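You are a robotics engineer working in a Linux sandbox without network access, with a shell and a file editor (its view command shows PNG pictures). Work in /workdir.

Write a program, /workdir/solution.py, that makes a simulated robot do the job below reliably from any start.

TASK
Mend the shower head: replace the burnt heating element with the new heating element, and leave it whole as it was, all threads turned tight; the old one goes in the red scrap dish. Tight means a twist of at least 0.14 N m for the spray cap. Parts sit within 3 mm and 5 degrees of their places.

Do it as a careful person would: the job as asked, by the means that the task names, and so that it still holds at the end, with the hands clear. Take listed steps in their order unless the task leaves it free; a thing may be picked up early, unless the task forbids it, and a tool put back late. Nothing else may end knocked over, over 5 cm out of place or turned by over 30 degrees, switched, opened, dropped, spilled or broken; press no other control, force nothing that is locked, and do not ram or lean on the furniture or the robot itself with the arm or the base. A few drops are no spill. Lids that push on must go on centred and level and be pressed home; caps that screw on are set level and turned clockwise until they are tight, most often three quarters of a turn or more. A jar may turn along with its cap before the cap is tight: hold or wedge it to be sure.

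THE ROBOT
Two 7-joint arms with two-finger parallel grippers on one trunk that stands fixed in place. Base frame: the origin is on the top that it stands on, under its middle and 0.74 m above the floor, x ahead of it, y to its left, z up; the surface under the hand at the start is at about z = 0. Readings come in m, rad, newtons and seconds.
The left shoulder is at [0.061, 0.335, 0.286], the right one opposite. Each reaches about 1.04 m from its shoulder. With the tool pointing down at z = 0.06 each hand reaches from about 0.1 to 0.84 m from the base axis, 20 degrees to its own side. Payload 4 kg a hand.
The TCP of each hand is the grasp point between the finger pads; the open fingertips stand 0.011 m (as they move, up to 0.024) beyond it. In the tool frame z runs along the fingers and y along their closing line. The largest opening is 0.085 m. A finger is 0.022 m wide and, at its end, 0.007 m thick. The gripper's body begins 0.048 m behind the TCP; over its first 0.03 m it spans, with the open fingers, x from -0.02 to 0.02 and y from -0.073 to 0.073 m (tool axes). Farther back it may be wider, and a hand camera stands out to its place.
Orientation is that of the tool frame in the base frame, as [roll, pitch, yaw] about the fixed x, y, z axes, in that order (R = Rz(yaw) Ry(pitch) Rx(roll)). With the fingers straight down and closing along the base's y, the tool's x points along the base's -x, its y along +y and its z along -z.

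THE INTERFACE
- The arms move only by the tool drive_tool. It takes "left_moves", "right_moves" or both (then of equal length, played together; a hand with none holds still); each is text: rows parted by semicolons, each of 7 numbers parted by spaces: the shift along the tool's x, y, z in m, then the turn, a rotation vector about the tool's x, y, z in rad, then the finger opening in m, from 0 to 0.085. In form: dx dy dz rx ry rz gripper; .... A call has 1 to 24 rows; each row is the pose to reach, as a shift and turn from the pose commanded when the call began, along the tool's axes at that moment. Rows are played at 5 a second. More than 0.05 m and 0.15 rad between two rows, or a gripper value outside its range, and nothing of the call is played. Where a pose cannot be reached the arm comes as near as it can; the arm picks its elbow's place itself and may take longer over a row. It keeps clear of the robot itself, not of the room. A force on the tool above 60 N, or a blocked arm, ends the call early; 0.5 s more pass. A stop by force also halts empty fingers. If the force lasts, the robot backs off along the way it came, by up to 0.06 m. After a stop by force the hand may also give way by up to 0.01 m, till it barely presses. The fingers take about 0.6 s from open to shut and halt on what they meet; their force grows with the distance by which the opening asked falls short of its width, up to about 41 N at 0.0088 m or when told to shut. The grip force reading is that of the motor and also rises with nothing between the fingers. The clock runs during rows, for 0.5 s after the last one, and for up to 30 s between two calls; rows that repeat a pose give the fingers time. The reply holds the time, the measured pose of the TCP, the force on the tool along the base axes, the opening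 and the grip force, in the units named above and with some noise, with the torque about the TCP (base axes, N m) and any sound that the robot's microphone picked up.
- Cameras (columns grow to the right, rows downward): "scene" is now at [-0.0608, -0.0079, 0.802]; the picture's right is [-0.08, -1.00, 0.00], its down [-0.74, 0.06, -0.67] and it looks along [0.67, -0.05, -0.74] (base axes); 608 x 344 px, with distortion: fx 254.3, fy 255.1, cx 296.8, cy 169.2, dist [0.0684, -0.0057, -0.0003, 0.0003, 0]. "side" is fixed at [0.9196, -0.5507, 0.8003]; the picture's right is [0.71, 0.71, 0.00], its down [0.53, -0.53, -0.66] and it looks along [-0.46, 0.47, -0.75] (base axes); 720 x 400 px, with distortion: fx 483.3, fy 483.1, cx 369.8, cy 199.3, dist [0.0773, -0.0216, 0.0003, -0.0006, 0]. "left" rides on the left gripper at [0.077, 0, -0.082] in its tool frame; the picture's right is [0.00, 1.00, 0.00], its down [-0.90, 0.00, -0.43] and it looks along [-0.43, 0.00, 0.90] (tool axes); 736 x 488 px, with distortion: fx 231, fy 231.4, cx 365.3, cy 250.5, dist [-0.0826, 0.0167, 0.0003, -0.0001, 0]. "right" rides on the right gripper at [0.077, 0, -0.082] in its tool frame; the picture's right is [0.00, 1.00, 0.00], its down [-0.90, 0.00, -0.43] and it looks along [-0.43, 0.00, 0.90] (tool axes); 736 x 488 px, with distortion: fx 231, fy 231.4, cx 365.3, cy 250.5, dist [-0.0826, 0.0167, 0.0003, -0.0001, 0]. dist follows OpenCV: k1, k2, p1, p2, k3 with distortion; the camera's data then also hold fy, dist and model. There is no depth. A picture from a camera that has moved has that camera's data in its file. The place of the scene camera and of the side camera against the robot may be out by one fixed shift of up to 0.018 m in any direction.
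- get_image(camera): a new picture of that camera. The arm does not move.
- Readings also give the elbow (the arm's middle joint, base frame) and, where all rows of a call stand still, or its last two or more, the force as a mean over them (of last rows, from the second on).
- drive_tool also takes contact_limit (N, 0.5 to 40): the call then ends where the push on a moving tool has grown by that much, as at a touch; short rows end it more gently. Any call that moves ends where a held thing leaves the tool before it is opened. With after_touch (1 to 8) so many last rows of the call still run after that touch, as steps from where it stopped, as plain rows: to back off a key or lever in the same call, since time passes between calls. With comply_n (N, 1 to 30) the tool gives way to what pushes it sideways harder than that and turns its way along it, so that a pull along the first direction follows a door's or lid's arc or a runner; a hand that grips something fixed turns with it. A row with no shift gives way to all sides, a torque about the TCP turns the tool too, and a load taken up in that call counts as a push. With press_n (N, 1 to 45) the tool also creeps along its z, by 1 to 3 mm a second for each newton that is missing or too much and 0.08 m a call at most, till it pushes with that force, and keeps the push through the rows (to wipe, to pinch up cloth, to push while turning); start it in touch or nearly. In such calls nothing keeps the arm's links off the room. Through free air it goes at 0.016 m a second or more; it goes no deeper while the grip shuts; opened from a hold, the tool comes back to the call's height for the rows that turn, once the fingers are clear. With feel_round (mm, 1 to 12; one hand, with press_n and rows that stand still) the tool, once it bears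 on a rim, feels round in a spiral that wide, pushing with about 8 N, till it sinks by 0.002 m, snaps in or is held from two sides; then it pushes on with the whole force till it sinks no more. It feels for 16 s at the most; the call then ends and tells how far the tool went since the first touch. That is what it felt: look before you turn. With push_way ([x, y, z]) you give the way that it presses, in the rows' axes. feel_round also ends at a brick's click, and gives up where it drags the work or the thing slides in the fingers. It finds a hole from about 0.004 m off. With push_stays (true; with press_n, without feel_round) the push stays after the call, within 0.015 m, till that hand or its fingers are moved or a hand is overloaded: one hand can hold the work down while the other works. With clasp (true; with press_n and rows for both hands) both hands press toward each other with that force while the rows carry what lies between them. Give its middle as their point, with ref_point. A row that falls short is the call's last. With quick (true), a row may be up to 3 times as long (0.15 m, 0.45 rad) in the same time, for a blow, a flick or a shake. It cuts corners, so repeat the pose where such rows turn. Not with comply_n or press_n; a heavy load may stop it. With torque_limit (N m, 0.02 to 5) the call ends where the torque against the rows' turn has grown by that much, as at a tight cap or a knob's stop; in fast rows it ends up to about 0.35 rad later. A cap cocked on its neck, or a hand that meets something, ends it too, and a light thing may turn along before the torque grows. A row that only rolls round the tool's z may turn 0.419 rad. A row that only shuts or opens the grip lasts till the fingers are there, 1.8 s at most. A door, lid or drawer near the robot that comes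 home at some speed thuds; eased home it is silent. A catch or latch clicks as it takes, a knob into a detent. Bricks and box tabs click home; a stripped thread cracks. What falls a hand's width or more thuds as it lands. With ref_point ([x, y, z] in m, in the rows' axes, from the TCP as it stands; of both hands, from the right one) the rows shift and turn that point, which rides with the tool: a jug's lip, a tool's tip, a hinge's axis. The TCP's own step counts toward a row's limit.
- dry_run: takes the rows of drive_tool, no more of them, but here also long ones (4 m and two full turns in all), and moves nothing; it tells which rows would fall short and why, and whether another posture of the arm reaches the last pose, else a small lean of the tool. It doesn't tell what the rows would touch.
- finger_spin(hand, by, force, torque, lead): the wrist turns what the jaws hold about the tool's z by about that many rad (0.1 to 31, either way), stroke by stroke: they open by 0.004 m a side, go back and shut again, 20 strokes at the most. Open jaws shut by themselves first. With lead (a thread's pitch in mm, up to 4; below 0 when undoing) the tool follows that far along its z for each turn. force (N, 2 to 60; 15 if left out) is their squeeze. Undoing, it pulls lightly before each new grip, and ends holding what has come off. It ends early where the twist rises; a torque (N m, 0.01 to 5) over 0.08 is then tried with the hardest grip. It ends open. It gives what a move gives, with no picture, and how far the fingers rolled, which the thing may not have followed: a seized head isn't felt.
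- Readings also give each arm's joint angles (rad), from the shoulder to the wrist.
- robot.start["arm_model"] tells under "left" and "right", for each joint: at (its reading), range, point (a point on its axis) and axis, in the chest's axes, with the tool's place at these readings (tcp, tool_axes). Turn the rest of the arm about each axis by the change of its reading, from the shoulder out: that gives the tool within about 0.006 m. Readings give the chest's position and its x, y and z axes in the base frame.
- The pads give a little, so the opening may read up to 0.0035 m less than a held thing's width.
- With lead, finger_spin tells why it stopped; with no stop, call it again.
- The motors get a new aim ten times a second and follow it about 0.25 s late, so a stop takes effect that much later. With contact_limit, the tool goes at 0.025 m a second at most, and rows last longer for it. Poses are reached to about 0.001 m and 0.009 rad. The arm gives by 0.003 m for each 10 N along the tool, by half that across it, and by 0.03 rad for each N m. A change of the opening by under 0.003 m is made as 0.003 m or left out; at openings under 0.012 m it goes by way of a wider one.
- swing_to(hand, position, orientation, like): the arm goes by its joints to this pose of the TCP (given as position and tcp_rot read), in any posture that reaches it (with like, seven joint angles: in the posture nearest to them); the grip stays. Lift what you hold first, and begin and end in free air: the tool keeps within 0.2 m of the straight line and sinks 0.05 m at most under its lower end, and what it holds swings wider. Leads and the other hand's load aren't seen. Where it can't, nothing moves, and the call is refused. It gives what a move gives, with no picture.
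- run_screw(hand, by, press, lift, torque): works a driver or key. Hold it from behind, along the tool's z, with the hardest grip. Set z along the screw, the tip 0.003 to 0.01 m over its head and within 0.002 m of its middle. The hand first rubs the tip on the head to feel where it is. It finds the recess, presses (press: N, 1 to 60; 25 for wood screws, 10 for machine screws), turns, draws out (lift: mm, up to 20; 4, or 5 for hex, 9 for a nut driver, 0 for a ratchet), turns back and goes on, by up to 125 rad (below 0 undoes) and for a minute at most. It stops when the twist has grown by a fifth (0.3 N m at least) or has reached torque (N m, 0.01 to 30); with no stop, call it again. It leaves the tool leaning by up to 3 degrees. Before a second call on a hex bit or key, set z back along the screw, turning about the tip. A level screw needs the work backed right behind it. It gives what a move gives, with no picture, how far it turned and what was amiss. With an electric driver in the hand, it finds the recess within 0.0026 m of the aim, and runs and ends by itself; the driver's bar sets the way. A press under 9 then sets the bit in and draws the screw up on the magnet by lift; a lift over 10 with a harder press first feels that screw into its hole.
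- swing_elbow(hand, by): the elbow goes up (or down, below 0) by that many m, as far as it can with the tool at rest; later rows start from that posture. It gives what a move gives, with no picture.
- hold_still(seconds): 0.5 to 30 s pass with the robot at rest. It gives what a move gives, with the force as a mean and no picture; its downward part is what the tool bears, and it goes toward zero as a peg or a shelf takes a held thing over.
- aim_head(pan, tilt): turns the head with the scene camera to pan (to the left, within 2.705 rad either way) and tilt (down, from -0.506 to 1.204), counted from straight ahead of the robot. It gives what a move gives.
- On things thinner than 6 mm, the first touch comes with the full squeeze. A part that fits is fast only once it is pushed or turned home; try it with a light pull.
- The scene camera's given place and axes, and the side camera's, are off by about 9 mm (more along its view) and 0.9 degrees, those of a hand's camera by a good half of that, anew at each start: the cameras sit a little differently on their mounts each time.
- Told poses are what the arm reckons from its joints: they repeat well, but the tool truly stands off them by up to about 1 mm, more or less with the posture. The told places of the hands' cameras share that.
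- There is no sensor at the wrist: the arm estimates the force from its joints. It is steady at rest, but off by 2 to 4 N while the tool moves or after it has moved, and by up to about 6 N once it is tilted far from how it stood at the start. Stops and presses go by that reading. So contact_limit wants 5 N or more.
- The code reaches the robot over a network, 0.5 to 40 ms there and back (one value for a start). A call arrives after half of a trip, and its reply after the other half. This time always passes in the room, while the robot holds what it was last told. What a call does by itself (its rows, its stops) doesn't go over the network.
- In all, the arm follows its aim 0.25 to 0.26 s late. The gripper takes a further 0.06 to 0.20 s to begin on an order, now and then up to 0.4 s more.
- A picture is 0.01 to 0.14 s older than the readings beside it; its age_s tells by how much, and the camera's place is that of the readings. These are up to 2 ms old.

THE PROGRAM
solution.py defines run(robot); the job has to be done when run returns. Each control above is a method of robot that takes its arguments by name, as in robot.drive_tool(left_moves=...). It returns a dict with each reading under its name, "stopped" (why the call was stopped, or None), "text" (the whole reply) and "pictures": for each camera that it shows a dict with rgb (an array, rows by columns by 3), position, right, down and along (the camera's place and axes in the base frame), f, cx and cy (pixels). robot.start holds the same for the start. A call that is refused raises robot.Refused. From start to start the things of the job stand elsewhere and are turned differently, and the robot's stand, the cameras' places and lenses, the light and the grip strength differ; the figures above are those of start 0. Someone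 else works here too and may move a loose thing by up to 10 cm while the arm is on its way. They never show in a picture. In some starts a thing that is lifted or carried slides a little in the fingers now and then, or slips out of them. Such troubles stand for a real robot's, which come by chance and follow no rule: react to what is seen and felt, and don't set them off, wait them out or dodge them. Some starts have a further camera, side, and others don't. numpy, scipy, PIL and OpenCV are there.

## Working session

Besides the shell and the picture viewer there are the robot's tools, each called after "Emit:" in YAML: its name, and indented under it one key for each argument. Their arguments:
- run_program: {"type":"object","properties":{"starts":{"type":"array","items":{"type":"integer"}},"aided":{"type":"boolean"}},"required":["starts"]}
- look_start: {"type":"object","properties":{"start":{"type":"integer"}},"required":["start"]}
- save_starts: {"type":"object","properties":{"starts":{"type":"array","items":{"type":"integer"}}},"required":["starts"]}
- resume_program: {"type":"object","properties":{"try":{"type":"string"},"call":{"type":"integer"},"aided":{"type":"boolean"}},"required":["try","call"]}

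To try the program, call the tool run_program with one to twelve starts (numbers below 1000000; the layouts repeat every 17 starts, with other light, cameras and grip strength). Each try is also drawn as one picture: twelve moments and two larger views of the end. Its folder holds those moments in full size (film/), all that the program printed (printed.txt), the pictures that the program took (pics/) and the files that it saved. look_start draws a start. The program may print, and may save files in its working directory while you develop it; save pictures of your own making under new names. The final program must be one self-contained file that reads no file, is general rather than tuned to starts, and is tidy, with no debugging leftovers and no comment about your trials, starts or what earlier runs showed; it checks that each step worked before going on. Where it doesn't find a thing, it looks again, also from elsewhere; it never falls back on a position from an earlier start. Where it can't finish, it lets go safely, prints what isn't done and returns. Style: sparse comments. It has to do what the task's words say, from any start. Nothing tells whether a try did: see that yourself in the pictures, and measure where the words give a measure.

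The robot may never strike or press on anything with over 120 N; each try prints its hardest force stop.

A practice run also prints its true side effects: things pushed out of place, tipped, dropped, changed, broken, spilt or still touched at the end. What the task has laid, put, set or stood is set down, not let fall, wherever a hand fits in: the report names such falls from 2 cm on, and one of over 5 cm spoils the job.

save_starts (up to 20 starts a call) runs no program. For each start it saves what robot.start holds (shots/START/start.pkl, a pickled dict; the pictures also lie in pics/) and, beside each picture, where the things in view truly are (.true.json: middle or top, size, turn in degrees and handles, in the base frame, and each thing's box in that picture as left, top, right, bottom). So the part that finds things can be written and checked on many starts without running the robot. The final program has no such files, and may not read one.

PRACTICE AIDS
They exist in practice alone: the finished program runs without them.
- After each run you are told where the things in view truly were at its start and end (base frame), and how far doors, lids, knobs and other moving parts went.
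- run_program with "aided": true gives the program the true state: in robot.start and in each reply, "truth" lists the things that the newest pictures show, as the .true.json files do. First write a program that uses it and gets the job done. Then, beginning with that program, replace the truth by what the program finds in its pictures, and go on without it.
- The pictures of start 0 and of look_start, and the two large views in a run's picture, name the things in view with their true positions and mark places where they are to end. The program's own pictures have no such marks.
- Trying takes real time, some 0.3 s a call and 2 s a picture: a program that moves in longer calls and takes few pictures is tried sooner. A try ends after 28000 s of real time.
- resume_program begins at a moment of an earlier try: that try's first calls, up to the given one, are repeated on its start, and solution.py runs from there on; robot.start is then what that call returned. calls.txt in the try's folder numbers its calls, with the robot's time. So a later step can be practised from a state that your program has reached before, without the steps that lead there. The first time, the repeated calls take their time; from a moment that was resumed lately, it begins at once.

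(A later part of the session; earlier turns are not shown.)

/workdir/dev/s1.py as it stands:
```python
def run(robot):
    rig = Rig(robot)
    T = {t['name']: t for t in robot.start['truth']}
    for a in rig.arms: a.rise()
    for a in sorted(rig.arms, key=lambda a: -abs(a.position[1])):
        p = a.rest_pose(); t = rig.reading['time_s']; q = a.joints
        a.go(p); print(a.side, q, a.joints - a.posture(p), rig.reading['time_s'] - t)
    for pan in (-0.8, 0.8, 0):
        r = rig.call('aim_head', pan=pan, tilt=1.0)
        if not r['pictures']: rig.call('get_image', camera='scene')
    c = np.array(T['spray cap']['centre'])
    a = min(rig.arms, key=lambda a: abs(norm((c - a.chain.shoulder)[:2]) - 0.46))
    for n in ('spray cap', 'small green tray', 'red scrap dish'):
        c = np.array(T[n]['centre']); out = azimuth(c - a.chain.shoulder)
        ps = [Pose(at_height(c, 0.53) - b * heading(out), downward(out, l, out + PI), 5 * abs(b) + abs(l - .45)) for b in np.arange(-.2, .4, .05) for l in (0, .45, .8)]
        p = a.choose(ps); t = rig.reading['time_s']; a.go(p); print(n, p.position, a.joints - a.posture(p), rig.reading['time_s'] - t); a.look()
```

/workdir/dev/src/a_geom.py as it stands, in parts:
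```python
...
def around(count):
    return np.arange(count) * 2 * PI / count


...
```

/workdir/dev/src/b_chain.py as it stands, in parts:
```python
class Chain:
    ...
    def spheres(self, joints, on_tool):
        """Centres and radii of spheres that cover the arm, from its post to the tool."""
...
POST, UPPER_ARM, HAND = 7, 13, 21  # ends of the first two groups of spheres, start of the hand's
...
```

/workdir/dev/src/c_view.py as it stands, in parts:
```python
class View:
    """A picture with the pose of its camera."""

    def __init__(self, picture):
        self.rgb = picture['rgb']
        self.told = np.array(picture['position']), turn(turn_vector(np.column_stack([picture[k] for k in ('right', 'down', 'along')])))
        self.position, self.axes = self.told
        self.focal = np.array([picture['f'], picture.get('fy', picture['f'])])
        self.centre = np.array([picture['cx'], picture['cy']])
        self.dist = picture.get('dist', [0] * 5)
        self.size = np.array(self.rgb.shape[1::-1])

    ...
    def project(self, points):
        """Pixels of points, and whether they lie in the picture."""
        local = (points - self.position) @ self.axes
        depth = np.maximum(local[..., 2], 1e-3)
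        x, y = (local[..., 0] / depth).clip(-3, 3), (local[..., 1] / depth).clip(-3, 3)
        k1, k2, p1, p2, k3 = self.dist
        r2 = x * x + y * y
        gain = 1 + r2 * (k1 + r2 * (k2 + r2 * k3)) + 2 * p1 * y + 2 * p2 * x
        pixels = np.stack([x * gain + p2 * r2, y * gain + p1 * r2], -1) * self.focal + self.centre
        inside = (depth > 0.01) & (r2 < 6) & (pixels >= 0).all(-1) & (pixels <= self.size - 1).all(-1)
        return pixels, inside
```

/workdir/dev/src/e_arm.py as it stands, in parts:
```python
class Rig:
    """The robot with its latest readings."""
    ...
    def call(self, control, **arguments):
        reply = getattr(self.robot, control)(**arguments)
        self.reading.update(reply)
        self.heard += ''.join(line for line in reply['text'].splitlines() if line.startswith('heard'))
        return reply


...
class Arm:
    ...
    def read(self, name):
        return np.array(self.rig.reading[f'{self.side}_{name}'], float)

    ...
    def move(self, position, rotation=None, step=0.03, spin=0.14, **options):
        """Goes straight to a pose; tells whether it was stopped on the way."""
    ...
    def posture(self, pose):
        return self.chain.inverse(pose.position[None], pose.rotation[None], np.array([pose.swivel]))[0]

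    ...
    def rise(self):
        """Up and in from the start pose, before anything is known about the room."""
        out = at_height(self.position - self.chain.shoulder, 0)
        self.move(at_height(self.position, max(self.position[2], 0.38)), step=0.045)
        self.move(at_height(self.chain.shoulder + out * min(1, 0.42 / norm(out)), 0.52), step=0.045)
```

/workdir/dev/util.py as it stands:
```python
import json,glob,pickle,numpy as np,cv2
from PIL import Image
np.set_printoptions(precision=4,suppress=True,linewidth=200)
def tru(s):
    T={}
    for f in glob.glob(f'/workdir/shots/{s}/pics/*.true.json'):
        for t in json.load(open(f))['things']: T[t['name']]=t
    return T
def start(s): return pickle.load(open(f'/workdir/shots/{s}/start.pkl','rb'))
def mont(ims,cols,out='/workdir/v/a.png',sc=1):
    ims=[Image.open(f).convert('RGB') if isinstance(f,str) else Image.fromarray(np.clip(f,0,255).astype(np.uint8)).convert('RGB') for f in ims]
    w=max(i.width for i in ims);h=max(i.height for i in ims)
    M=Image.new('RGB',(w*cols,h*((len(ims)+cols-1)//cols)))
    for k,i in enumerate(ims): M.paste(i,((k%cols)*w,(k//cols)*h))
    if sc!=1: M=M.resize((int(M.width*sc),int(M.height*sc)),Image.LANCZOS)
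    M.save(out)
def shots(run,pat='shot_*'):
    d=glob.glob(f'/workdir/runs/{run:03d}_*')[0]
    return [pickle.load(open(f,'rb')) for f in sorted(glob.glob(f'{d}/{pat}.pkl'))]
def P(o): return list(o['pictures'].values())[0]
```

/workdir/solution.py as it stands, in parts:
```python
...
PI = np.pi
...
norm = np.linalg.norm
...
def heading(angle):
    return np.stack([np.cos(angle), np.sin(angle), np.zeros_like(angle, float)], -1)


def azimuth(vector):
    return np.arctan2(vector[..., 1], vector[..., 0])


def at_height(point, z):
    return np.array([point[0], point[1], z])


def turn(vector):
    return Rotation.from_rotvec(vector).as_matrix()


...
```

```bash
cd /workdir/dev; cat >> util.py <<'EOF'
def log(run,s):
    return pickle.load(open(f'/workdir/runs/{run:03d}_start{s}/log.pkl','rb'))
def src(pat='*'):
    return ''.join(open(f).read() for f in sorted(glob.glob(f'/workdir/dev/src/{pat}_*.py')))
EOF
python3 -c "
from util import *
ims=[]
for s in (0,10,15):
    S,L=log(21,s); p=[P(e)['rgb'] for e in L if e['pictures']]; print([e['control'] for e in L if e['pictures']]); ims+=p[:4]
mont(ims,4,sc=0.62)
"
```

```text
['get_image', 'get_image', 'get_image', 'get_image']
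['get_image', 'get_image', 'get_image', 'get_image', 'get_image']
['get_image', 'get_image', 'get_image', 'get_image', 'get_image', 'get_image']
```

View /workdir/v/a.png

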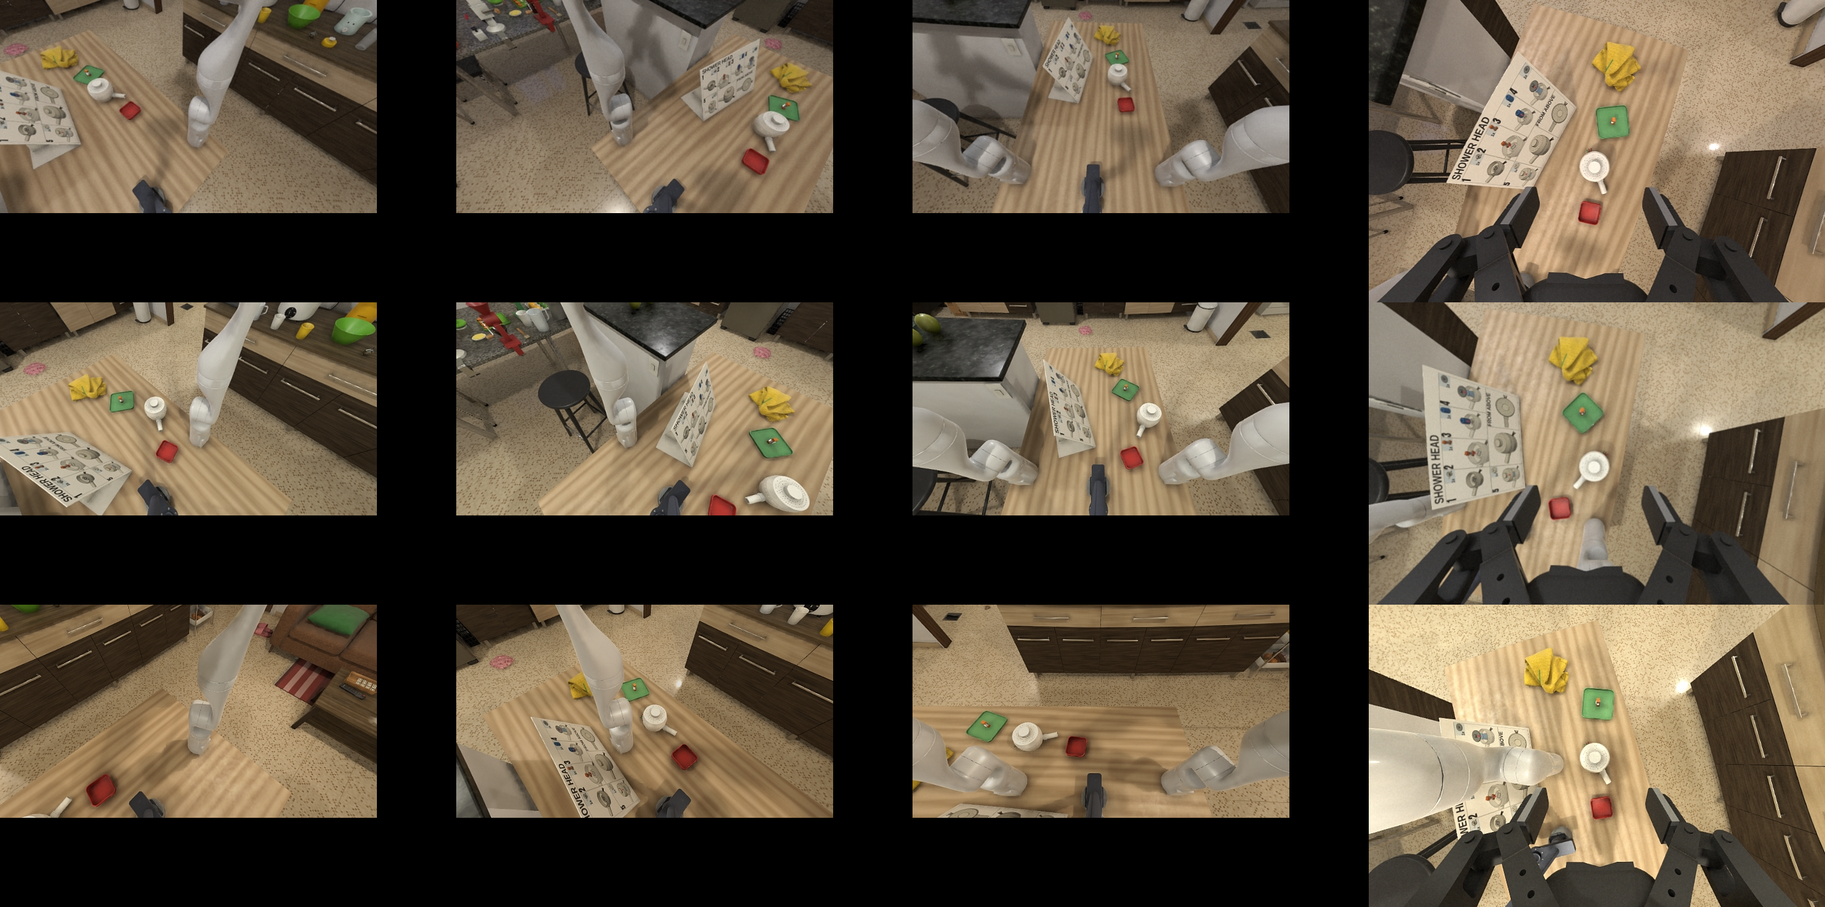

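```bash
cd /workdir/dev; python3 - <<'EOF'
s=open('src/e_arm.py').read()
s=s.replace('''        self.move(at_height(self.chain.shoulder + out * min(1, 0.42 / norm(out)), 0.52), step=0.045)
''','''        self.move(at_height(self.chain.shoulder + out * min(1, 0.44 / norm(out)), 0.53),
                  turn(0.3 * heading(azimuth(out) - PI / 2)) @ self.rotation, step=0.045)
''')
open('src/e_arm.py','w').write(s)
s=open('s1.py').read()
s=s.replace("        if not r['pictures']: rig.call('get_image', camera='scene')","        T.update({t['name']: t for t in rig.call('get_image', camera='scene')['truth']})")
s=s.replace("; print(a.side, q, a.joints - a.posture(p), rig.reading['time_s'] - t)","").replace(" print(n, p.position, a.joints - a.posture(p), rig.reading['time_s'] - t);","")
open('s1.py','w').write(s)
EOF
cat src/[a-e]_*.py s1.py dbg.py > ../solution.py
```

```text
(no output)
```

Emit:
run_program:
  starts: [34,35,36,37,38,39,41,43,44,47,48,49]
  aided: true

```text
start 34: the program crashed; ended at 31 s after 14 calls; force stops 0; side effects: none; picture: runs/022_start34/film.png
truly, at the start (base frame, m): shower body middle [0.615, -0.154, 0.033], turned 38.0 degrees; new heating element middle [0.841, -0.154, 0.026], turned 24.0 degrees; spray cap middle [0.633, -0.14, 0.084], turned 38.0 degrees; shower scrap top [0.431, -0.183, 0.004], turned 6.0 degrees; red scrap dish middle [0.431, -0.183, 0.013], turned 6.0 degrees; shower leaflet middle [0.665, 0.151, 0.133], turned -11.0 degrees
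truly, at the end (base frame, m): shower body middle [0.615, -0.154, 0.033], turned 38.0 degrees; new heating element middle [0.841, -0.154, 0.026], turned 24.0 degrees; spray cap middle [0.633, -0.14, 0.084], turned 38.0 degrees; shower scrap top [0.431, -0.183, 0.004], turned 6.0 degrees
calls 14 pics 4 time 31.2 cpu 0.1
Traceback (most recent call last):
  File "solution.py", line 415, in run
    _run(robot)
    ~~~~^^^^^^^
  File "solution.py", line 385, in run
    c = np.array(T[n]['centre']); out = azimuth(c - a.chain.shoulder)
                 ~^^^
KeyError: 'small green tray'

start 35: the program ran to its end; ended at 37 s after 18 calls; force stops 0; side effects: none; picture: runs/022_start35/film.png
truly, at the start (base frame, m): shower body middle [0.237, 0.089, 0.033], turned 75.0 degrees; new heating element middle [0.234, 0.324, 0.026], turned 68.0 degrees; spray cap middle [0.243, 0.111, 0.084], turned 75.0 degrees; shower scrap top [0.169, -0.114, 0.004], turned 90.0 degrees; red scrap dish middle [0.169, -0.114, 0.013], turned 90.0 degrees; small green tray middle [0.234, 0.324, 0.006], turned 68.0 degrees
truly, at the end (base frame, m): shower body middle [0.237, 0.089, 0.033], turned 75.0 degrees; new heating element middle [0.234, 0.324, 0.026], turned 68.0 degrees; spray cap middle [0.243, 0.111, 0.084], turned 75.0 degrees; shower scrap top [0.169, -0.114, 0.004], turned 90.0 degrees
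calls 18 pics 6 time 36.9 cpu 0.1

start 36: the program ran to its end; ended at 39 s after 18 calls; force stops 0; side effects: none; picture: runs/022_start36/film.png
truly, at the start (base frame, m): shower body middle [0.577, -0.024, 0.033], turned 31.0 degrees; new heating element middle [0.673, 0.204, 0.026], turned 10.0 degrees; spray cap middle [0.596, -0.012, 0.084], turned 31.0 degrees; shower scrap top [0.363, -0.089, 0.004], turned 55.0 degrees; shower leaflet middle [0.308, 0.275, 0.133], turned 32.0 degrees; red scrap dish middle [0.363, -0.089, 0.013], turned 55.0 degrees; small green tray middle [0.673, 0.204, 0.006], turned 10.0 degrees
truly, at the end (base frame, m): shower body middle [0.577, -0.024, 0.033], turned 31.0 degrees; new heating element middle [0.673, 0.204, 0.026], turned 10.0 degrees; spray cap middle [0.596, -0.012, 0.084], turned 31.0 degrees; shower scrap top [0.363, -0.089, 0.004], turned 55.0 degrees
calls 18 pics 6 time 39.4 cpu 0.1

start 37: the program ran to its end; ended at 36 s after 18 calls; force stops 0; side effects: none; picture: runs/022_start37/film.png
truly, at the start (base frame, m): shower body middle [0.534, -0.041, 0.033], turned 24.0 degrees; new heating element middle [0.663, 0.177, 0.026], turned 49.0 degrees; spray cap middle [0.555, -0.032, 0.084], turned 24.0 degrees; shower scrap top [0.375, -0.134, 0.004], turned 45.0 degrees; shower leaflet middle [0.319, 0.283, 0.133], turned 39.0 degrees; red scrap dish middle [0.375, -0.134, 0.013], turned 45.0 degrees; small green tray middle [0.663, 0.177, 0.006], turned 49.0 degrees
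truly, at the end (base frame, m): shower body middle [0.534, -0.041, 0.033], turned 24.0 degrees; new heating element middle [0.663, 0.177, 0.026], turned 49.0 degrees; spray cap middle [0.555, -0.032, 0.084], turned 24.0 degrees; shower scrap top [0.375, -0.134, 0.004], turned 45.0 degrees
calls 18 pics 6 time 36.4 cpu 0.1

start 38: the program crashed; ended at 31 s after 14 calls; force stops 0; side effects: none; picture: runs/022_start38/film.png
truly, at the start (base frame, m): shower body middle [0.611, -0.252, 0.033], turned -39.0 degrees; new heating element middle [0.872, -0.235, 0.026], turned 29.0 degrees; spray cap middle [0.629, -0.266, 0.084], turned -39.0 degrees; shower scrap top [0.428, -0.21, 0.004], turned 8.0 degrees; shower leaflet middle [0.671, 0.142, 0.133], turned -8.0 degrees; red scrap dish middle [0.428, -0.21, 0.013], turned 8.0 degrees
truly, at the end (base frame, m): shower body middle [0.611, -0.252, 0.033], turned -39.0 degrees; new heating element middle [0.872, -0.235, 0.026], turned 29.0 degrees; spray cap middle [0.629, -0.266, 0.084], turned -39.0 degrees; shower scrap top [0.428, -0.21, 0.004], turned 8.0 degrees
calls 14 pics 4 time 31.0 cpu 0.1
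Traceback (most recent call last):
  File "solution.py", line 415, in run
    _run(robot)
    ~~~~^^^^^^^
  File "solution.py", line 385, in run
    c = np.array(T[n]['centre']); out = azimuth(c - a.chain.shoulder)
                 ~^^^
KeyError: 'small green tray'

start 39: the program ran to its end; ended at 35 s after 18 calls; force stops 0; side effects: none; picture: runs/022_start39/film.png
truly, at the start (base frame, m): shower body middle [0.539, -0.006, 0.033], turned 37.0 degrees; new heating element middle [0.694, 0.209, 0.026], turned 47.0 degrees; spray cap middle [0.557, 0.008, 0.084], turned 37.0 degrees; shower scrap top [0.354, -0.084, 0.004], turned 54.0 degrees; shower leaflet middle [0.328, 0.284, 0.133], turned 46.0 degrees; red scrap dish middle [0.354, -0.084, 0.013], turned 54.0 degrees; small green tray middle [0.694, 0.209, 0.006], turned 47.0 degrees
truly, at the end (base frame, m): shower body middle [0.539, -0.006, 0.033], turned 37.0 degrees; new heating element middle [0.694, 0.209, 0.026], turned 47.0 degrees; spray cap middle [0.557, 0.008, 0.084], turned 37.0 degrees; shower scrap top [0.354, -0.084, 0.004], turned 54.0 degrees
truly, parts that move: syrup box flap turns from 0 (shut) to 150 (open) degrees: 4 at the start, 4 to 4 on the way, 4 at the end
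calls 18 pics 6 time 35.3 cpu 0.1

start 41: the program ran to its end; ended at 39 s after 18 calls; force stops 0; side effects: none; picture: runs/022_start41/film.png
truly, at the start (base frame, m): shower body middle [0.325, 0.27, 0.033], turned 123.0 degrees; new heating element middle [0.203, 0.498, 0.026], turned 64.0 degrees; spray cap middle [0.312, 0.289, 0.084], turned 123.0 degrees; shower scrap top [0.207, 0.074, 0.004], turned 93.0 degrees; red scrap dish middle [0.207, 0.074, 0.013], turned 93.0 degrees; small green tray middle [0.203, 0.498, 0.006], turned 64.0 degrees
truly, at the end (base frame, m): shower body middle [0.325, 0.27, 0.033], turned 123.0 degrees; new heating element middle [0.203, 0.498, 0.026], turned 64.0 degrees; spray cap middle [0.312, 0.289, 0.084], turned 123.0 degrees; shower scrap top [0.207, 0.074, 0.004], turned 93.0 degrees
calls 18 pics 6 time 39.0 cpu 0.1

start 43: the program crashed; ended at 33 s after 14 calls; force stops 0; side effects: none; picture: runs/022_start43/film.png
truly, at the start (base frame, m): shower body middle [0.663, -0.21, 0.033], turned 1.0 degrees; new heating element middle [0.879, -0.189, 0.026], turned -7.0 degrees; spray cap middle [0.685, -0.21, 0.084], turned 1.0 degrees; shower scrap top [0.427, -0.2, 0.004], turned 3.0 degrees; shower leaflet middle [0.661, 0.126, 0.133], turned -10.0 degrees; red scrap dish middle [0.427, -0.2, 0.013], turned 3.0 degrees
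truly, at the end (base frame, m): shower body middle [0.663, -0.21, 0.033], turned 1.0 degrees; new heating element middle [0.879, -0.189, 0.026], turned -7.0 degrees; spray cap middle [0.685, -0.21, 0.084], turned 1.0 degrees; shower scrap top [0.427, -0.2, 0.004], turned 3.0 degrees
calls 14 pics 4 time 32.5 cpu 0.1
Traceback (most recent call last):
  File "solution.py", line 415, in run
    _run(robot)
    ~~~~^^^^^^^
  File "solution.py", line 385, in run
    c = np.array(T[n]['centre']); out = azimuth(c - a.chain.shoulder)
                 ~^^^
KeyError: 'small green tray'

start 44: the program crashed; ended at 34 s after 16 calls; force stops 0; side effects: none; picture: runs/022_start44/film.png
truly, at the start (base frame, m): shower body middle [0.318, -0.266, 0.033], turned -31.0 degrees; new heating element middle [0.558, -0.183, 0.026], turned -34.0 degrees; spray cap middle [0.338, -0.278, 0.084], turned -31.0 degrees; shower scrap top [0.124, -0.164, 0.004], turned 18.0 degrees; shower leaflet middle [0.356, 0.159, 0.133], turned 16.0 degrees; small green tray middle [0.558, -0.183, 0.006], turned -34.0 degrees
truly, at the end (base frame, m): shower body middle [0.318, -0.266, 0.033], turned -31.0 degrees; new heating element middle [0.558, -0.183, 0.026], turned -34.0 degrees; spray cap middle [0.338, -0.278, 0.084], turned -31.0 degrees; shower scrap top [0.124, -0.164, 0.004], turned 18.0 degrees; guava middle [0.511, 0.736, 0.395], turned -90.0 degrees
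calls 16 pics 5 time 34.0 cpu 0.1
Traceback (most recent call last):
  File "solution.py", line 415, in run
    _run(robot)
    ~~~~^^^^^^^
  File "solution.py", line 385, in run
    c = np.array(T[n]['centre']); out = azimuth(c - a.chain.shoulder)
                 ~^^^
KeyError: 'red scrap dish'

start 47: the program crashed; ended at 33 s after 14 calls; force stops 0; side effects: none; picture: runs/022_start47/film.png
truly, at the start (base frame, m): shower body middle [0.497, 0.022, 0.033], turned -4.0 degrees; new heating element middle [0.751, 0.151, 0.026], turned 65.0 degrees; spray cap middle [0.52, 0.02, 0.084], turned -4.0 degrees; shower scrap top [0.363, -0.109, 0.004], turned 33.0 degrees; shower leaflet middle [0.313, 0.304, 0.133], turned 39.0 degrees; red scrap dish middle [0.363, -0.109, 0.013], turned 33.0 degrees
truly, at the end (base frame, m): shower body middle [0.497, 0.022, 0.033], turned -4.0 degrees; new heating element middle [0.751, 0.151, 0.026], turned 65.0 degrees; spray cap middle [0.52, 0.02, 0.084], turned -4.0 degrees; shower scrap top [0.363, -0.109, 0.004], turned 33.0 degrees
truly, parts that move: syrup box flap turns from 0 (shut) to 150 (open) degrees: 4 at the start, 4 to 4 on the way, 4 at the end
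calls 14 pics 4 time 32.6 cpu 0.1
Traceback (most recent call last):
  File "solution.py", line 415, in run
    _run(robot)
    ~~~~^^^^^^^
  File "solution.py", line 385, in run
    c = np.array(T[n]['centre']); out = azimuth(c - a.chain.shoulder)
                 ~^^^
KeyError: 'small green tray'

start 48: the program ran to its end; ended at 38 s after 18 calls; force stops 0; side effects: none; picture: runs/022_start48/film.png
truly, at the start (base frame, m): shower body middle [0.463, 0.042, 0.033], turned 75.0 degrees; new heating element middle [0.65, 0.172, 0.026], turned 50.0 degrees; spray cap middle [0.469, 0.063, 0.084], turned 75.0 degrees; shower scrap top [0.389, -0.146, 0.004], turned 41.0 degrees; shower leaflet middle [0.3, 0.291, 0.133], turned 40.0 degrees; red scrap dish middle [0.389, -0.146, 0.013], turned 41.0 degrees; small green tray middle [0.65, 0.172, 0.006], turned 50.0 degrees
truly, at the end (base frame, m): shower body middle [0.463, 0.042, 0.033], turned 75.0 degrees; new heating element middle [0.65, 0.172, 0.026], turned 50.0 degrees; spray cap middle [0.469, 0.063, 0.084], turned 75.0 degrees; shower scrap top [0.389, -0.146, 0.004], turned 41.0 degrees
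calls 18 pics 6 time 37.6 cpu 0.1

start 49: the program ran to its end; ended at 38 s after 18 calls; force stops 0; side effects: none; picture: runs/022_start49/film.png
truly, at the start (base frame, m): shower body middle [0.25, 0.281, 0.033], turned 103.0 degrees; new heating element middle [0.328, 0.535, 0.026], turned 69.0 degrees; spray cap middle [0.245, 0.303, 0.084], turned 103.0 degrees; shower scrap top [0.212, 0.086, 0.004], turned 83.0 degrees; red scrap dish middle [0.212, 0.086, 0.013], turned 83.0 degrees; small green tray middle [0.328, 0.535, 0.006], turned 69.0 degrees
truly, at the end (base frame, m): shower body middle [0.25, 0.281, 0.033], turned 103.0 degrees; new heating element middle [0.328, 0.535, 0.026], turned 69.0 degrees; spray cap middle [0.245, 0.303, 0.084], turned 103.0 degrees; shower scrap top [0.212, 0.086, 0.004], turned 83.0 degrees
calls 18 pics 6 time 37.6 cpu 0.1
```

```bash
cd /workdir/dev; cat > t3.py <<'EOF'
from util import *
exec(src('[a-c]'))
RUNS=[(21,s) for s in (0,11,10,15)]+[(22,s) for s in (34,35,36,37,38,39,41,43,44,47,48,49)]
def chroma(rgb):
    l=np.log(cv2.GaussianBlur(rgb.astype(np.float32),(0,0),1)+4)
    return np.dstack([l[...,0]-l[...,2], l[...,1]-(l[...,0]+l[...,2])/2, l.mean(2)])
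def samp(v,C,p):
    px,ok=v.project(np.array(p,float));px=px[ok].round().astype(int)
    return np.median(C[px[:,1],px[:,0]],0) if ok.any() else np.zeros(3)
if __name__=='__main__':
  np.set_printoptions(precision=2)
  ims=[]
  for r,s in RUNS:
    S,L=log(r,s);V=[View(P(e)) for e in L if e['pictures']];T=tru(s%17)
    c=np.array(T['spray cap']['centre']);d=np.array(T['shower scrap']['top']);e=np.array(T['new heating element']['centre'])
    for k in (0,2,3):
        v=V[k];C=chroma(v.rgb)
        ring=lambda c,r,z:at_height(c,z)+r*heading(around(40))
        w=samp(v,C,ring(d,.1,0))
        if k: print(s,k,'wood',w,'cap',samp(v,C,ring(c,.03,.094))-w,'dish',samp(v,C,ring(d,.02,.01))-w,'tray',samp(v,C,ring(e,.04,.004))-w)
        if k and s in (15,10,35,36,43,48): ims.append(cv2.applyColorMap(np.clip((C[...,0]-w[0]+.7)*255,0,255).astype(np.uint8),cv2.COLORMAP_JET)[...,::-1])
  mont(ims,4,sc=.6)
EOF
python3 t3.py
```

```text
0 2 wood [0.43 0.04 4.81] cap [-0.35 -0.03  0.41] dish [ 0.71 -0.53 -0.58] tray [-0.4   0.38 -0.24]
0 3 wood [0.45 0.03 5.1 ] cap [-0.31 -0.02  0.26] dish [ 0.54 -0.42 -0.43] tray [-0.36  0.38 -0.28]
11 2 wood [0.48 0.06 4.9 ] cap [-0.33 -0.03  0.38] dish [ 0.7  -0.51 -0.56] tray [-0.37  0.37 -0.28]
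11 3 wood [0.43 0.05 4.96] cap [-0.31 -0.03  0.31] dish [ 0.61 -0.46 -0.46] tray [-0.36  0.36 -0.21]
10 2 wood [0.46 0.06 4.92] cap [-0.35 -0.03  0.47] dish [ 0.74 -0.53 -0.53] tray [-0.39  0.34 -0.24]
10 3 wood [0.38 0.05 5.08] cap [-0.28 -0.02  0.25] dish [ 0.43 -0.37 -0.3 ] tray [-0.33  0.36 -0.33]
15 2 wood [0.61 0.08 4.7 ] cap [-0.42 -0.04  0.59] dish [ 0.68 -0.51 -0.62] tray [-0.42  0.34  0.01]
15 3 wood [0.51 0.08 5.11] cap [-0.33 -0.03  0.21] dish [ 0.65 -0.46 -0.62] tray [-0.36  0.34 -0.2 ]
34 2 wood [0.43 0.05 4.7 ] cap [-0.35 -0.03  0.46] dish [ 0.69 -0.51 -0.55] tray [-0.39  0.36 -0.2 ]
34 3 wood [0.4  0.05 4.97] cap [-0.31 -0.02  0.34] dish [ 0.56 -0.43 -0.43] tray [-0.36  0.36 -0.23]
35 2 wood [0.43 0.06 4.57] cap [-0.36 -0.02  0.31] dish [ 0.75 -0.53 -0.65] tray [-0.42  0.36 -0.08]
35 3 wood [0.42 0.06 4.62] cap [-0.32 -0.02  0.14] dish [ 0.79 -0.51 -0.74] tray [-0.39  0.38 -0.18]
36 2 wood [0.46 0.07 4.76] cap [-0.35 -0.03  0.4 ] dish [ 0.8  -0.55 -0.64] tray [-0.4   0.36 -0.19]
36 3 wood [0.37 0.06 5.07] cap [-0.3  -0.02  0.19] dish [ 0.46 -0.38 -0.36] tray [-0.34  0.35 -0.22]
37 2 wood [0.45 0.04 4.74] cap [-0.35 -0.02  0.52] dish [ 0.74 -0.53 -0.49] tray [-0.39  0.36 -0.09]
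37 3 wood [0.42 0.04 4.9 ] cap [-0.29 -0.02  0.24] dish [ 0.42 -0.37 -0.28] tray [-0.35  0.38 -0.22]
38 2 wood [0.53 0.05 4.85] cap [-0.35 -0.03  0.41] dish [ 0.74 -0.53 -0.57] tray [-0.39  0.36 -0.28]
38 3 wood [0.37 0.04 5.2 ] cap [-0.26 -0.01  0.18] dish [ 0.42 -0.34 -0.33] tray [-0.32  0.39 -0.32]
39 2 wood [0.43 0.05 4.87] cap [-0.34 -0.02  0.4 ] dish [ 0.7  -0.52 -0.51] tray [-0.4   0.36 -0.2 ]
39 3 wood [0.33 0.04 4.89] cap [-0.28 -0.02  0.4 ] dish [ 0.4  -0.35 -0.22] tray [-0.34  0.38 -0.14]
41 2 wood [0.51 0.06 4.77] cap [-0.38 -0.03  0.57] dish [ 0.68 -0.5  -0.61] tray [-0.41  0.33  0.04]
41 3 wood [0.45 0.05 4.89] cap [-0.32 -0.02  0.43] dish [ 0.61 -0.44 -0.61] tray [-0.37  0.34 -0.07]
43 2 wood [0.54 0.05 4.87] cap [-0.34 -0.03  0.38] dish [ 0.66 -0.48 -0.56] tray [-0.36  0.34 -0.22]
43 3 wood [0.46 0.06 4.95] cap [-0.31 -0.02  0.23] dish [ 0.52 -0.42 -0.42] tray [-0.35  0.36 -0.24]
44 2 wood [0.5  0.05 4.84] cap [-0.35 -0.03  0.46] dish [ 0.76 -0.54 -0.57] tray [-0.39  0.35 -0.29]
44 3 wood [0.39 0.05 4.88] cap [-0.29 -0.02  0.3 ] dish [ 0.43 -0.37 -0.29] tray [-0.34  0.36 -0.31]
47 2 wood [0.48 0.06 4.72] cap [-0.37 -0.03  0.48] dish [ 0.79 -0.55 -0.58] tray [-0.41  0.38 -0.15]
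47 3 wood [0.52 0.04 5.02] cap [-0.32 -0.02  0.32] dish [ 0.45 -0.4  -0.32] tray [-0.37  0.36 -0.14]
48 2 wood [0.43 0.06 4.85] cap [-0.36 -0.03  0.6 ] dish [ 0.8  -0.54 -0.51] tray [-0.4   0.35 -0.01]
48 3 wood [0.37 0.05 4.83] cap [-0.33 -0.03  0.42] dish [ 0.64 -0.48 -0.4 ] tray [-0.38  0.36 -0.06]
49 2 wood [0.47 0.05 4.9 ] cap [-0.36 -0.03  0.52] dish [ 0.68 -0.49 -0.67] tray [-0.36  0.33 -0.05]
49 3 wood [0.53 0.05 5.03] cap [-0.33 -0.03  0.16] dish [ 0.66 -0.46 -0.73] tray [-0.37  0.35 -0.26]
```

View /workdir/v/a.png

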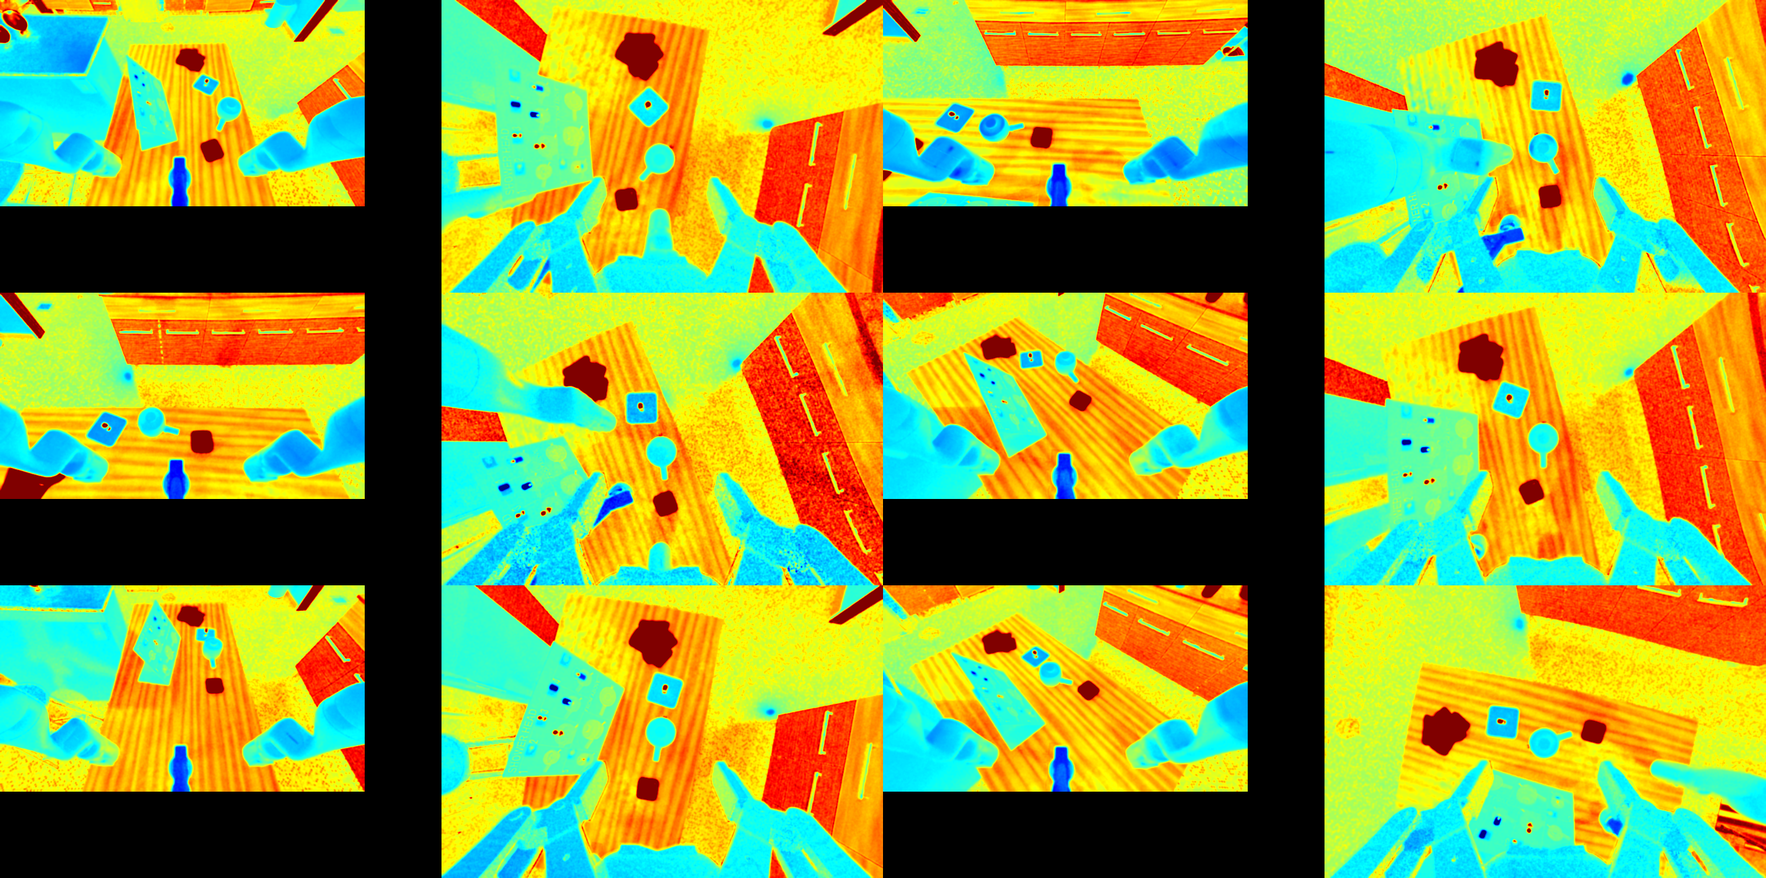

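```bash
cd /workdir/dev/src
python3 - <<'EOF'
s=open('c_view.py').read()
s=s.replace('''    def __init__(self, picture):
        self.rgb = picture['rgb']
''','''    def __init__(self, picture, blockers):
        self.rgb = picture['rgb'].astype(np.float32)
        red, green, blue = np.log(cv2.GaussianBlur(self.rgb, (0, 0), 1) + 4).transpose(2, 0, 1)
        self.warmth, self.green, self.light = red - blue, green - (red + blue) / 2, (red + green + blue) / 3
        self.blockers = blockers
''')
s+='''    def sample(self, image, points):
        pixels, inside = self.project(points)
        return ndimage.map_coordinates(image.astype(np.float32), [pixels[..., 1], pixels[..., 0]], order=1) * inside

    def sees(self, points):
        """Whether points are in the picture and not behind an arm."""
        rays = points.reshape(-1, 3) - self.position
        length = norm(rays, axis=1, keepdims=True)
        centres = self.blockers[0] - self.position
        along = rays / length @ centres.T
        hidden = (along > 0) & (along < length) & ((centres ** 2).sum(1) - along ** 2 < self.blockers[1] ** 2)
        return self.project(points)[1] & ~hidden.any(1).reshape(points.shape[:-1])

    def learn_table(self, points):
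        """Takes the table's warmth and brightness from points that mostly lie on it."""
        points = points[self.sample((self.warmth > 0.25) & (abs(self.green - 0.05) < 0.1), points) > 0.99]
        known = len(points) > 10
        self.wood = np.median(self.sample(self.warmth, points)) if known else 0.45
        self.lit = np.median(self.sample(self.light, points)) if known else np.median(self.light)
        return self

    def mask(self, colour):
        warmth, green, light = self.warmth - self.wood, self.green, self.light - self.lit
        pale = (self.warmth < 0.55 * self.wood) & (abs(green) < 0.13)
        return {'red': lambda: (green < -0.2) & (warmth > 0),
                'green': lambda: (green > 0.22) & (warmth < 0),
                'white': lambda: pale & (light > -0.35) & (warmth > -0.48),
                'wood': lambda: (self.warmth > 0.68 * self.wood) & (warmth < 0.22) & (abs(green - 0.05) < 0.1),
                'backdrop': lambda: (self.warmth > 0.68 * self.wood) | (green > 0.13)}[colour]()

    def spots(self, colour, radius, near, within):
        """How well each place at the height of `near` fits a round patch of a colour."""
        cell = max(radius / 8, 0.002)
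        grid = plane(near, within + 2 * radius, cell)
        patch = self.sample(self.mask(colour), grid)
        patch[patch > 0] *= self.sees(grid[patch > 0])
        r = norm(plane(np.zeros(3), 2 * radius, cell), axis=2) / radius
        inner, outer = r < 1, (r > 1.5) & (r < 1.9)
        score = cv2.filter2D(patch, -1, inner / inner.sum() - outer / outer.sum())
        return grid, ndimage.gaussian_filter(score, 2) * (norm(grid - near, axis=2) < within)


def plane(centre, reach, cell):
    steps = cell * np.arange(-int(reach / cell), int(reach / cell) + 1)
    return centre + np.stack(np.meshgrid(steps, steps, [0], indexing='ij'), -1)[:, :, 0]


def best_spot(views, colour, radius, near, within):
    grids, scores = zip(*[view.spots(colour, radius, near, within) for view in views])
    score = np.max(scores, 0)
    return grids[0].reshape(-1, 3)[score.argmax()], score.max()


'''
s=s.replace("        return pixels, inside\n\n\n","        return pixels, inside\n\n")
open('c_view.py','w').write(s)
EOF
cat > d_space.py <<'EOF'
class Space:
    """The room round the robot. What no camera has looked through counts as taken."""

    CELL, ORIGIN, SHAPE = 0.015, np.array([-0.6, -1.2, 0.0]), (122, 161, 44)
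    CEILING, OVERHANG, LOW = 0.48, 0.38, 0.045

    def __init__(self):
        self.grid = self.ORIGIN + self.CELL * np.moveaxis(np.indices(self.SHAPE), 0, -1)
        self.ground = self.grid[:, :, 0]
        self.taken = self.grid[..., 2] <= self.CEILING
        self.wood, self.plain = np.zeros((2, *self.SHAPE[:2]))
        self.things = []
        self.refresh()

    def refresh(self):
        level = int(self.OVERHANG / self.CELL)
        self.taken[..., level:] = np.logical_and.accumulate(self.taken[..., level:], 2)
        self.field = self.CELL * (ndimage.distance_transform_edt(~self.taken) - ndimage.distance_transform_edt(self.taken))

    def carve(self, view, doubt, shower):
        """Frees what lies in front of table, floor, flat things and shower, less `doubt` pixels."""
        backdrop = view.mask('backdrop').astype(np.uint8)
        outline = [at_height(shower, z) + r * heading(around(16)) for r, z in ((0.135, 0.02), (0.075, 0.11))]
        pixels, inside = view.project(np.concatenate(outline))
        if inside.any():
            cv2.fillConvexPoly(backdrop, cv2.convexHull(pixels[inside].astype(np.int32)), 1)
        backdrop = large_parts(cv2.morphologyEx(backdrop, cv2.MORPH_CLOSE, np.ones((3, 3))), 2500)
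        backdrop = cv2.distanceTransform(backdrop.astype(np.uint8), cv2.DIST_L2, 3) > doubt
        self.taken[self.taken] = view.sample(backdrop, self.grid[self.taken]) < 0.5
        # The table's grain runs one way, while the floor is speckled.
        speckle = view.sample(cv2.blur(np.sqrt(abs(cv2.cornerMinEigenVal(view.light, 5))), (5, 5)), self.ground)
        wood = view.sample(view.mask('wood'), self.ground) > 0.99
        self.wood += wood
        self.plain += wood & (speckle < SPECK)
        self.dbg = speckle * wood

    def table(self):
        """For each ground cell, the distances to the table's edge and to whatever lies on it."""
        plain = ndimage.binary_opening(self.plain > 0.55 * self.wood, iterations=2)
        labels, _ = ndimage.label(plain)
        near = np.min([norm(self.ground - at_height(t.position, 0), axis=2) for t in self.things], 0) < 0.2
        cells = np.argwhere(plain & np.isin(labels, labels[near]) & large_parts(plain, 100))
        top = np.zeros(plain.shape, np.uint8)
        if len(cells):
            cv2.fillConvexPoly(top, cv2.convexHull(cells[:, ::-1].astype(np.int32)), 1)
        return [self.CELL * ndimage.distance_transform_edt(m) for m in (top, self.wood > 0)]

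    def distance(self, points, touch):
        cells = np.moveaxis((points - self.ORIGIN) / self.CELL, -1, 0)
        gap = ndimage.map_coordinates(self.field, cells, order=1, mode='nearest')
        if not touch:
            gap = np.minimum(gap, points[..., 2])
        for thing in self.things:
            if thing not in touch:
                for top, radius in thing.pillars():
                    aside, above = norm(points[..., :2] - top[:2], axis=-1) - radius, points[..., 2] - top[2]
                    gap = np.minimum(gap, np.hypot(aside.clip(0), above.clip(0)) + np.maximum(aside, above).clip(None, 0))
        return gap


def large_parts(mask, least):
    labels, _ = ndimage.label(mask)
    return (np.bincount(labels.ravel()) >= least)[labels] & (labels > 0)


EOF
cd ..; cat > t4.py <<'EOF'
from util import *
exec(src('[a-e]'))
from t3 import RUNS
import time
class FR:
    def __init__(s,S): s.start=S
class Th:
    def __init__(s,p): s.position=p
SPECK=0.012
ims=[]
for r,s in RUNS:
    S,L=log(r,s);rig=Rig(FR(S));T=tru(s%17);V=[]
    for e in L:
        if e['pictures']:
            rig.reading.update(e);cam=list(e['pictures'])[0]
            sp=[(a.spheres()[0][0][:HAND if a.side==cam else None],a.spheres()[1][:HAND if a.side==cam else None]) for a in rig.arms]
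            V.append(View(P(e),[np.concatenate(x) for x in zip(*sp)]))
    c=np.array(T['spray cap']['centre']);d=np.array(T['shower scrap']['top']);el=np.array(T['new heating element']['centre'])
    t=time.time()
    for v in V[:3]: v.learn_table(plane(np.array([.15,0,0]),.15,.02).reshape(-1,3))
    res=[best_spot(V[:3],col,rad,np.array([.2,0,z]),.85) for col,rad,z in (('white',.055,.06),('red',.042,.015),('green',.068,.006))]
    pts=np.concatenate([at_height(p,0)+.12*heading(around(30)) for p,_ in res])
    sp=rig.space;sp.things=[Th(p) for p,_ in res]
    lv=[]
    for k,v in enumerate(V):
        sp.carve(v.learn_table(pts),7 if k<3 else 4,res[0][0]); m=(sp.dbg>0)&(norm(sp.ground-at_height(c,0),axis=2)<.5); lv.append(np.percentile(sp.dbg[m],[15,85])*1000 if m.any() else 0)
        if k==3: dbg=sp.dbg
    sp.refresh();edge,bare=sp.table()
    print(s,[(round(norm((p-q)[:2])*1000),round(float(sc),2)) for (p,sc),q in zip(res,(c,d,el))],'%.1fs'%(time.time()-t),np.round(lv[2:4],1).tolist())
    h=(sp.taken*sp.grid[...,2]).max(2)
    a=np.dstack([h/.48*255,(edge>0)*120+(np.minimum(edge,bare)>0)*100,np.clip(dbg*1e4,0,255)*0])
    for p in (c,d,el,*[x.chain.shoulder for x in rig.arms]): i,j=((p-sp.ORIGIN)/sp.CELL).round().astype(int)[:2];a[i-1:i+2,j-1:j+2]=255
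    ims.append(a[::-1,::-1])
mont(ims,4,sc=2.5)
EOF
python3 t4.py
```

```text
0 [(12, 0.82), (26, 0.9), (10, 0.75)] 0.6s [[5.7, 23.0], [5.1, 27.2]]
11 [(40, 0.82), (10, 0.89), (27, 0.79)] 0.5s [[6.6, 25.4], [3.6, 24.8]]
10 [(14, 0.85), (10, 0.9), (9, 0.81)] 0.6s [[3.4, 28.2], [5.6, 25.0]]
15 [(14, 0.86), (9, 0.89), (27, 0.81)] 0.6s [[3.6, 29.5], [5.9, 30.4]]
34 [(15, 0.81), (20, 0.89), (34, 0.76)] 0.5s [[3.5, 26.2], [4.7, 25.9]]
35 [(2, 0.86), (9, 0.9), (16, 0.82)] 0.6s [[4.3, 33.9], [8.8, 35.8]]
36 [(18, 0.81), (23, 0.89), (28, 0.81)] 0.6s [[4.3, 30.4], [6.1, 23.6]]
37 [(41, 0.8), (28, 0.89), (30, 0.79)] 0.6s [[3.2, 28.9], [4.2, 22.5]]
38 [(45, 0.83), (24, 0.9), (26, 0.79)] 0.5s [[7.8, 26.5], [6.9, 33.1]]
39 [(38, 0.8), (32, 0.89), (33, 0.8)] 0.6s [[4.1, 28.4], [6.2, 26.5]]
41 [(8, 0.84), (11, 0.89), (49, 0.18)] 0.6s [[6.5, 27.4], [4.9, 27.6]]
43 [(14, 0.86), (11, 0.9), (27, 0.73)] 0.5s [[4.7, 23.2], [4.7, 27.1]]
44 [(17, 0.85), (12, 0.9), (20, 0.81)] 0.5s [[4.8, 26.5], [4.2, 28.6]]
47 [(12, 0.82), (7, 0.89), (7, 0.81)] 0.5s [[4.1, 26.6], [6.3, 26.2]]
48 [(27, 0.82), (8, 0.89), (18, 0.8)] 0.6s [[3.4, 23.0], [4.5, 25.9]]
49 [(38, 0.84), (24, 0.9), (50, 0.8)] 0.5s [[3.9, 25.7], [4.1, 25.4]]
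```

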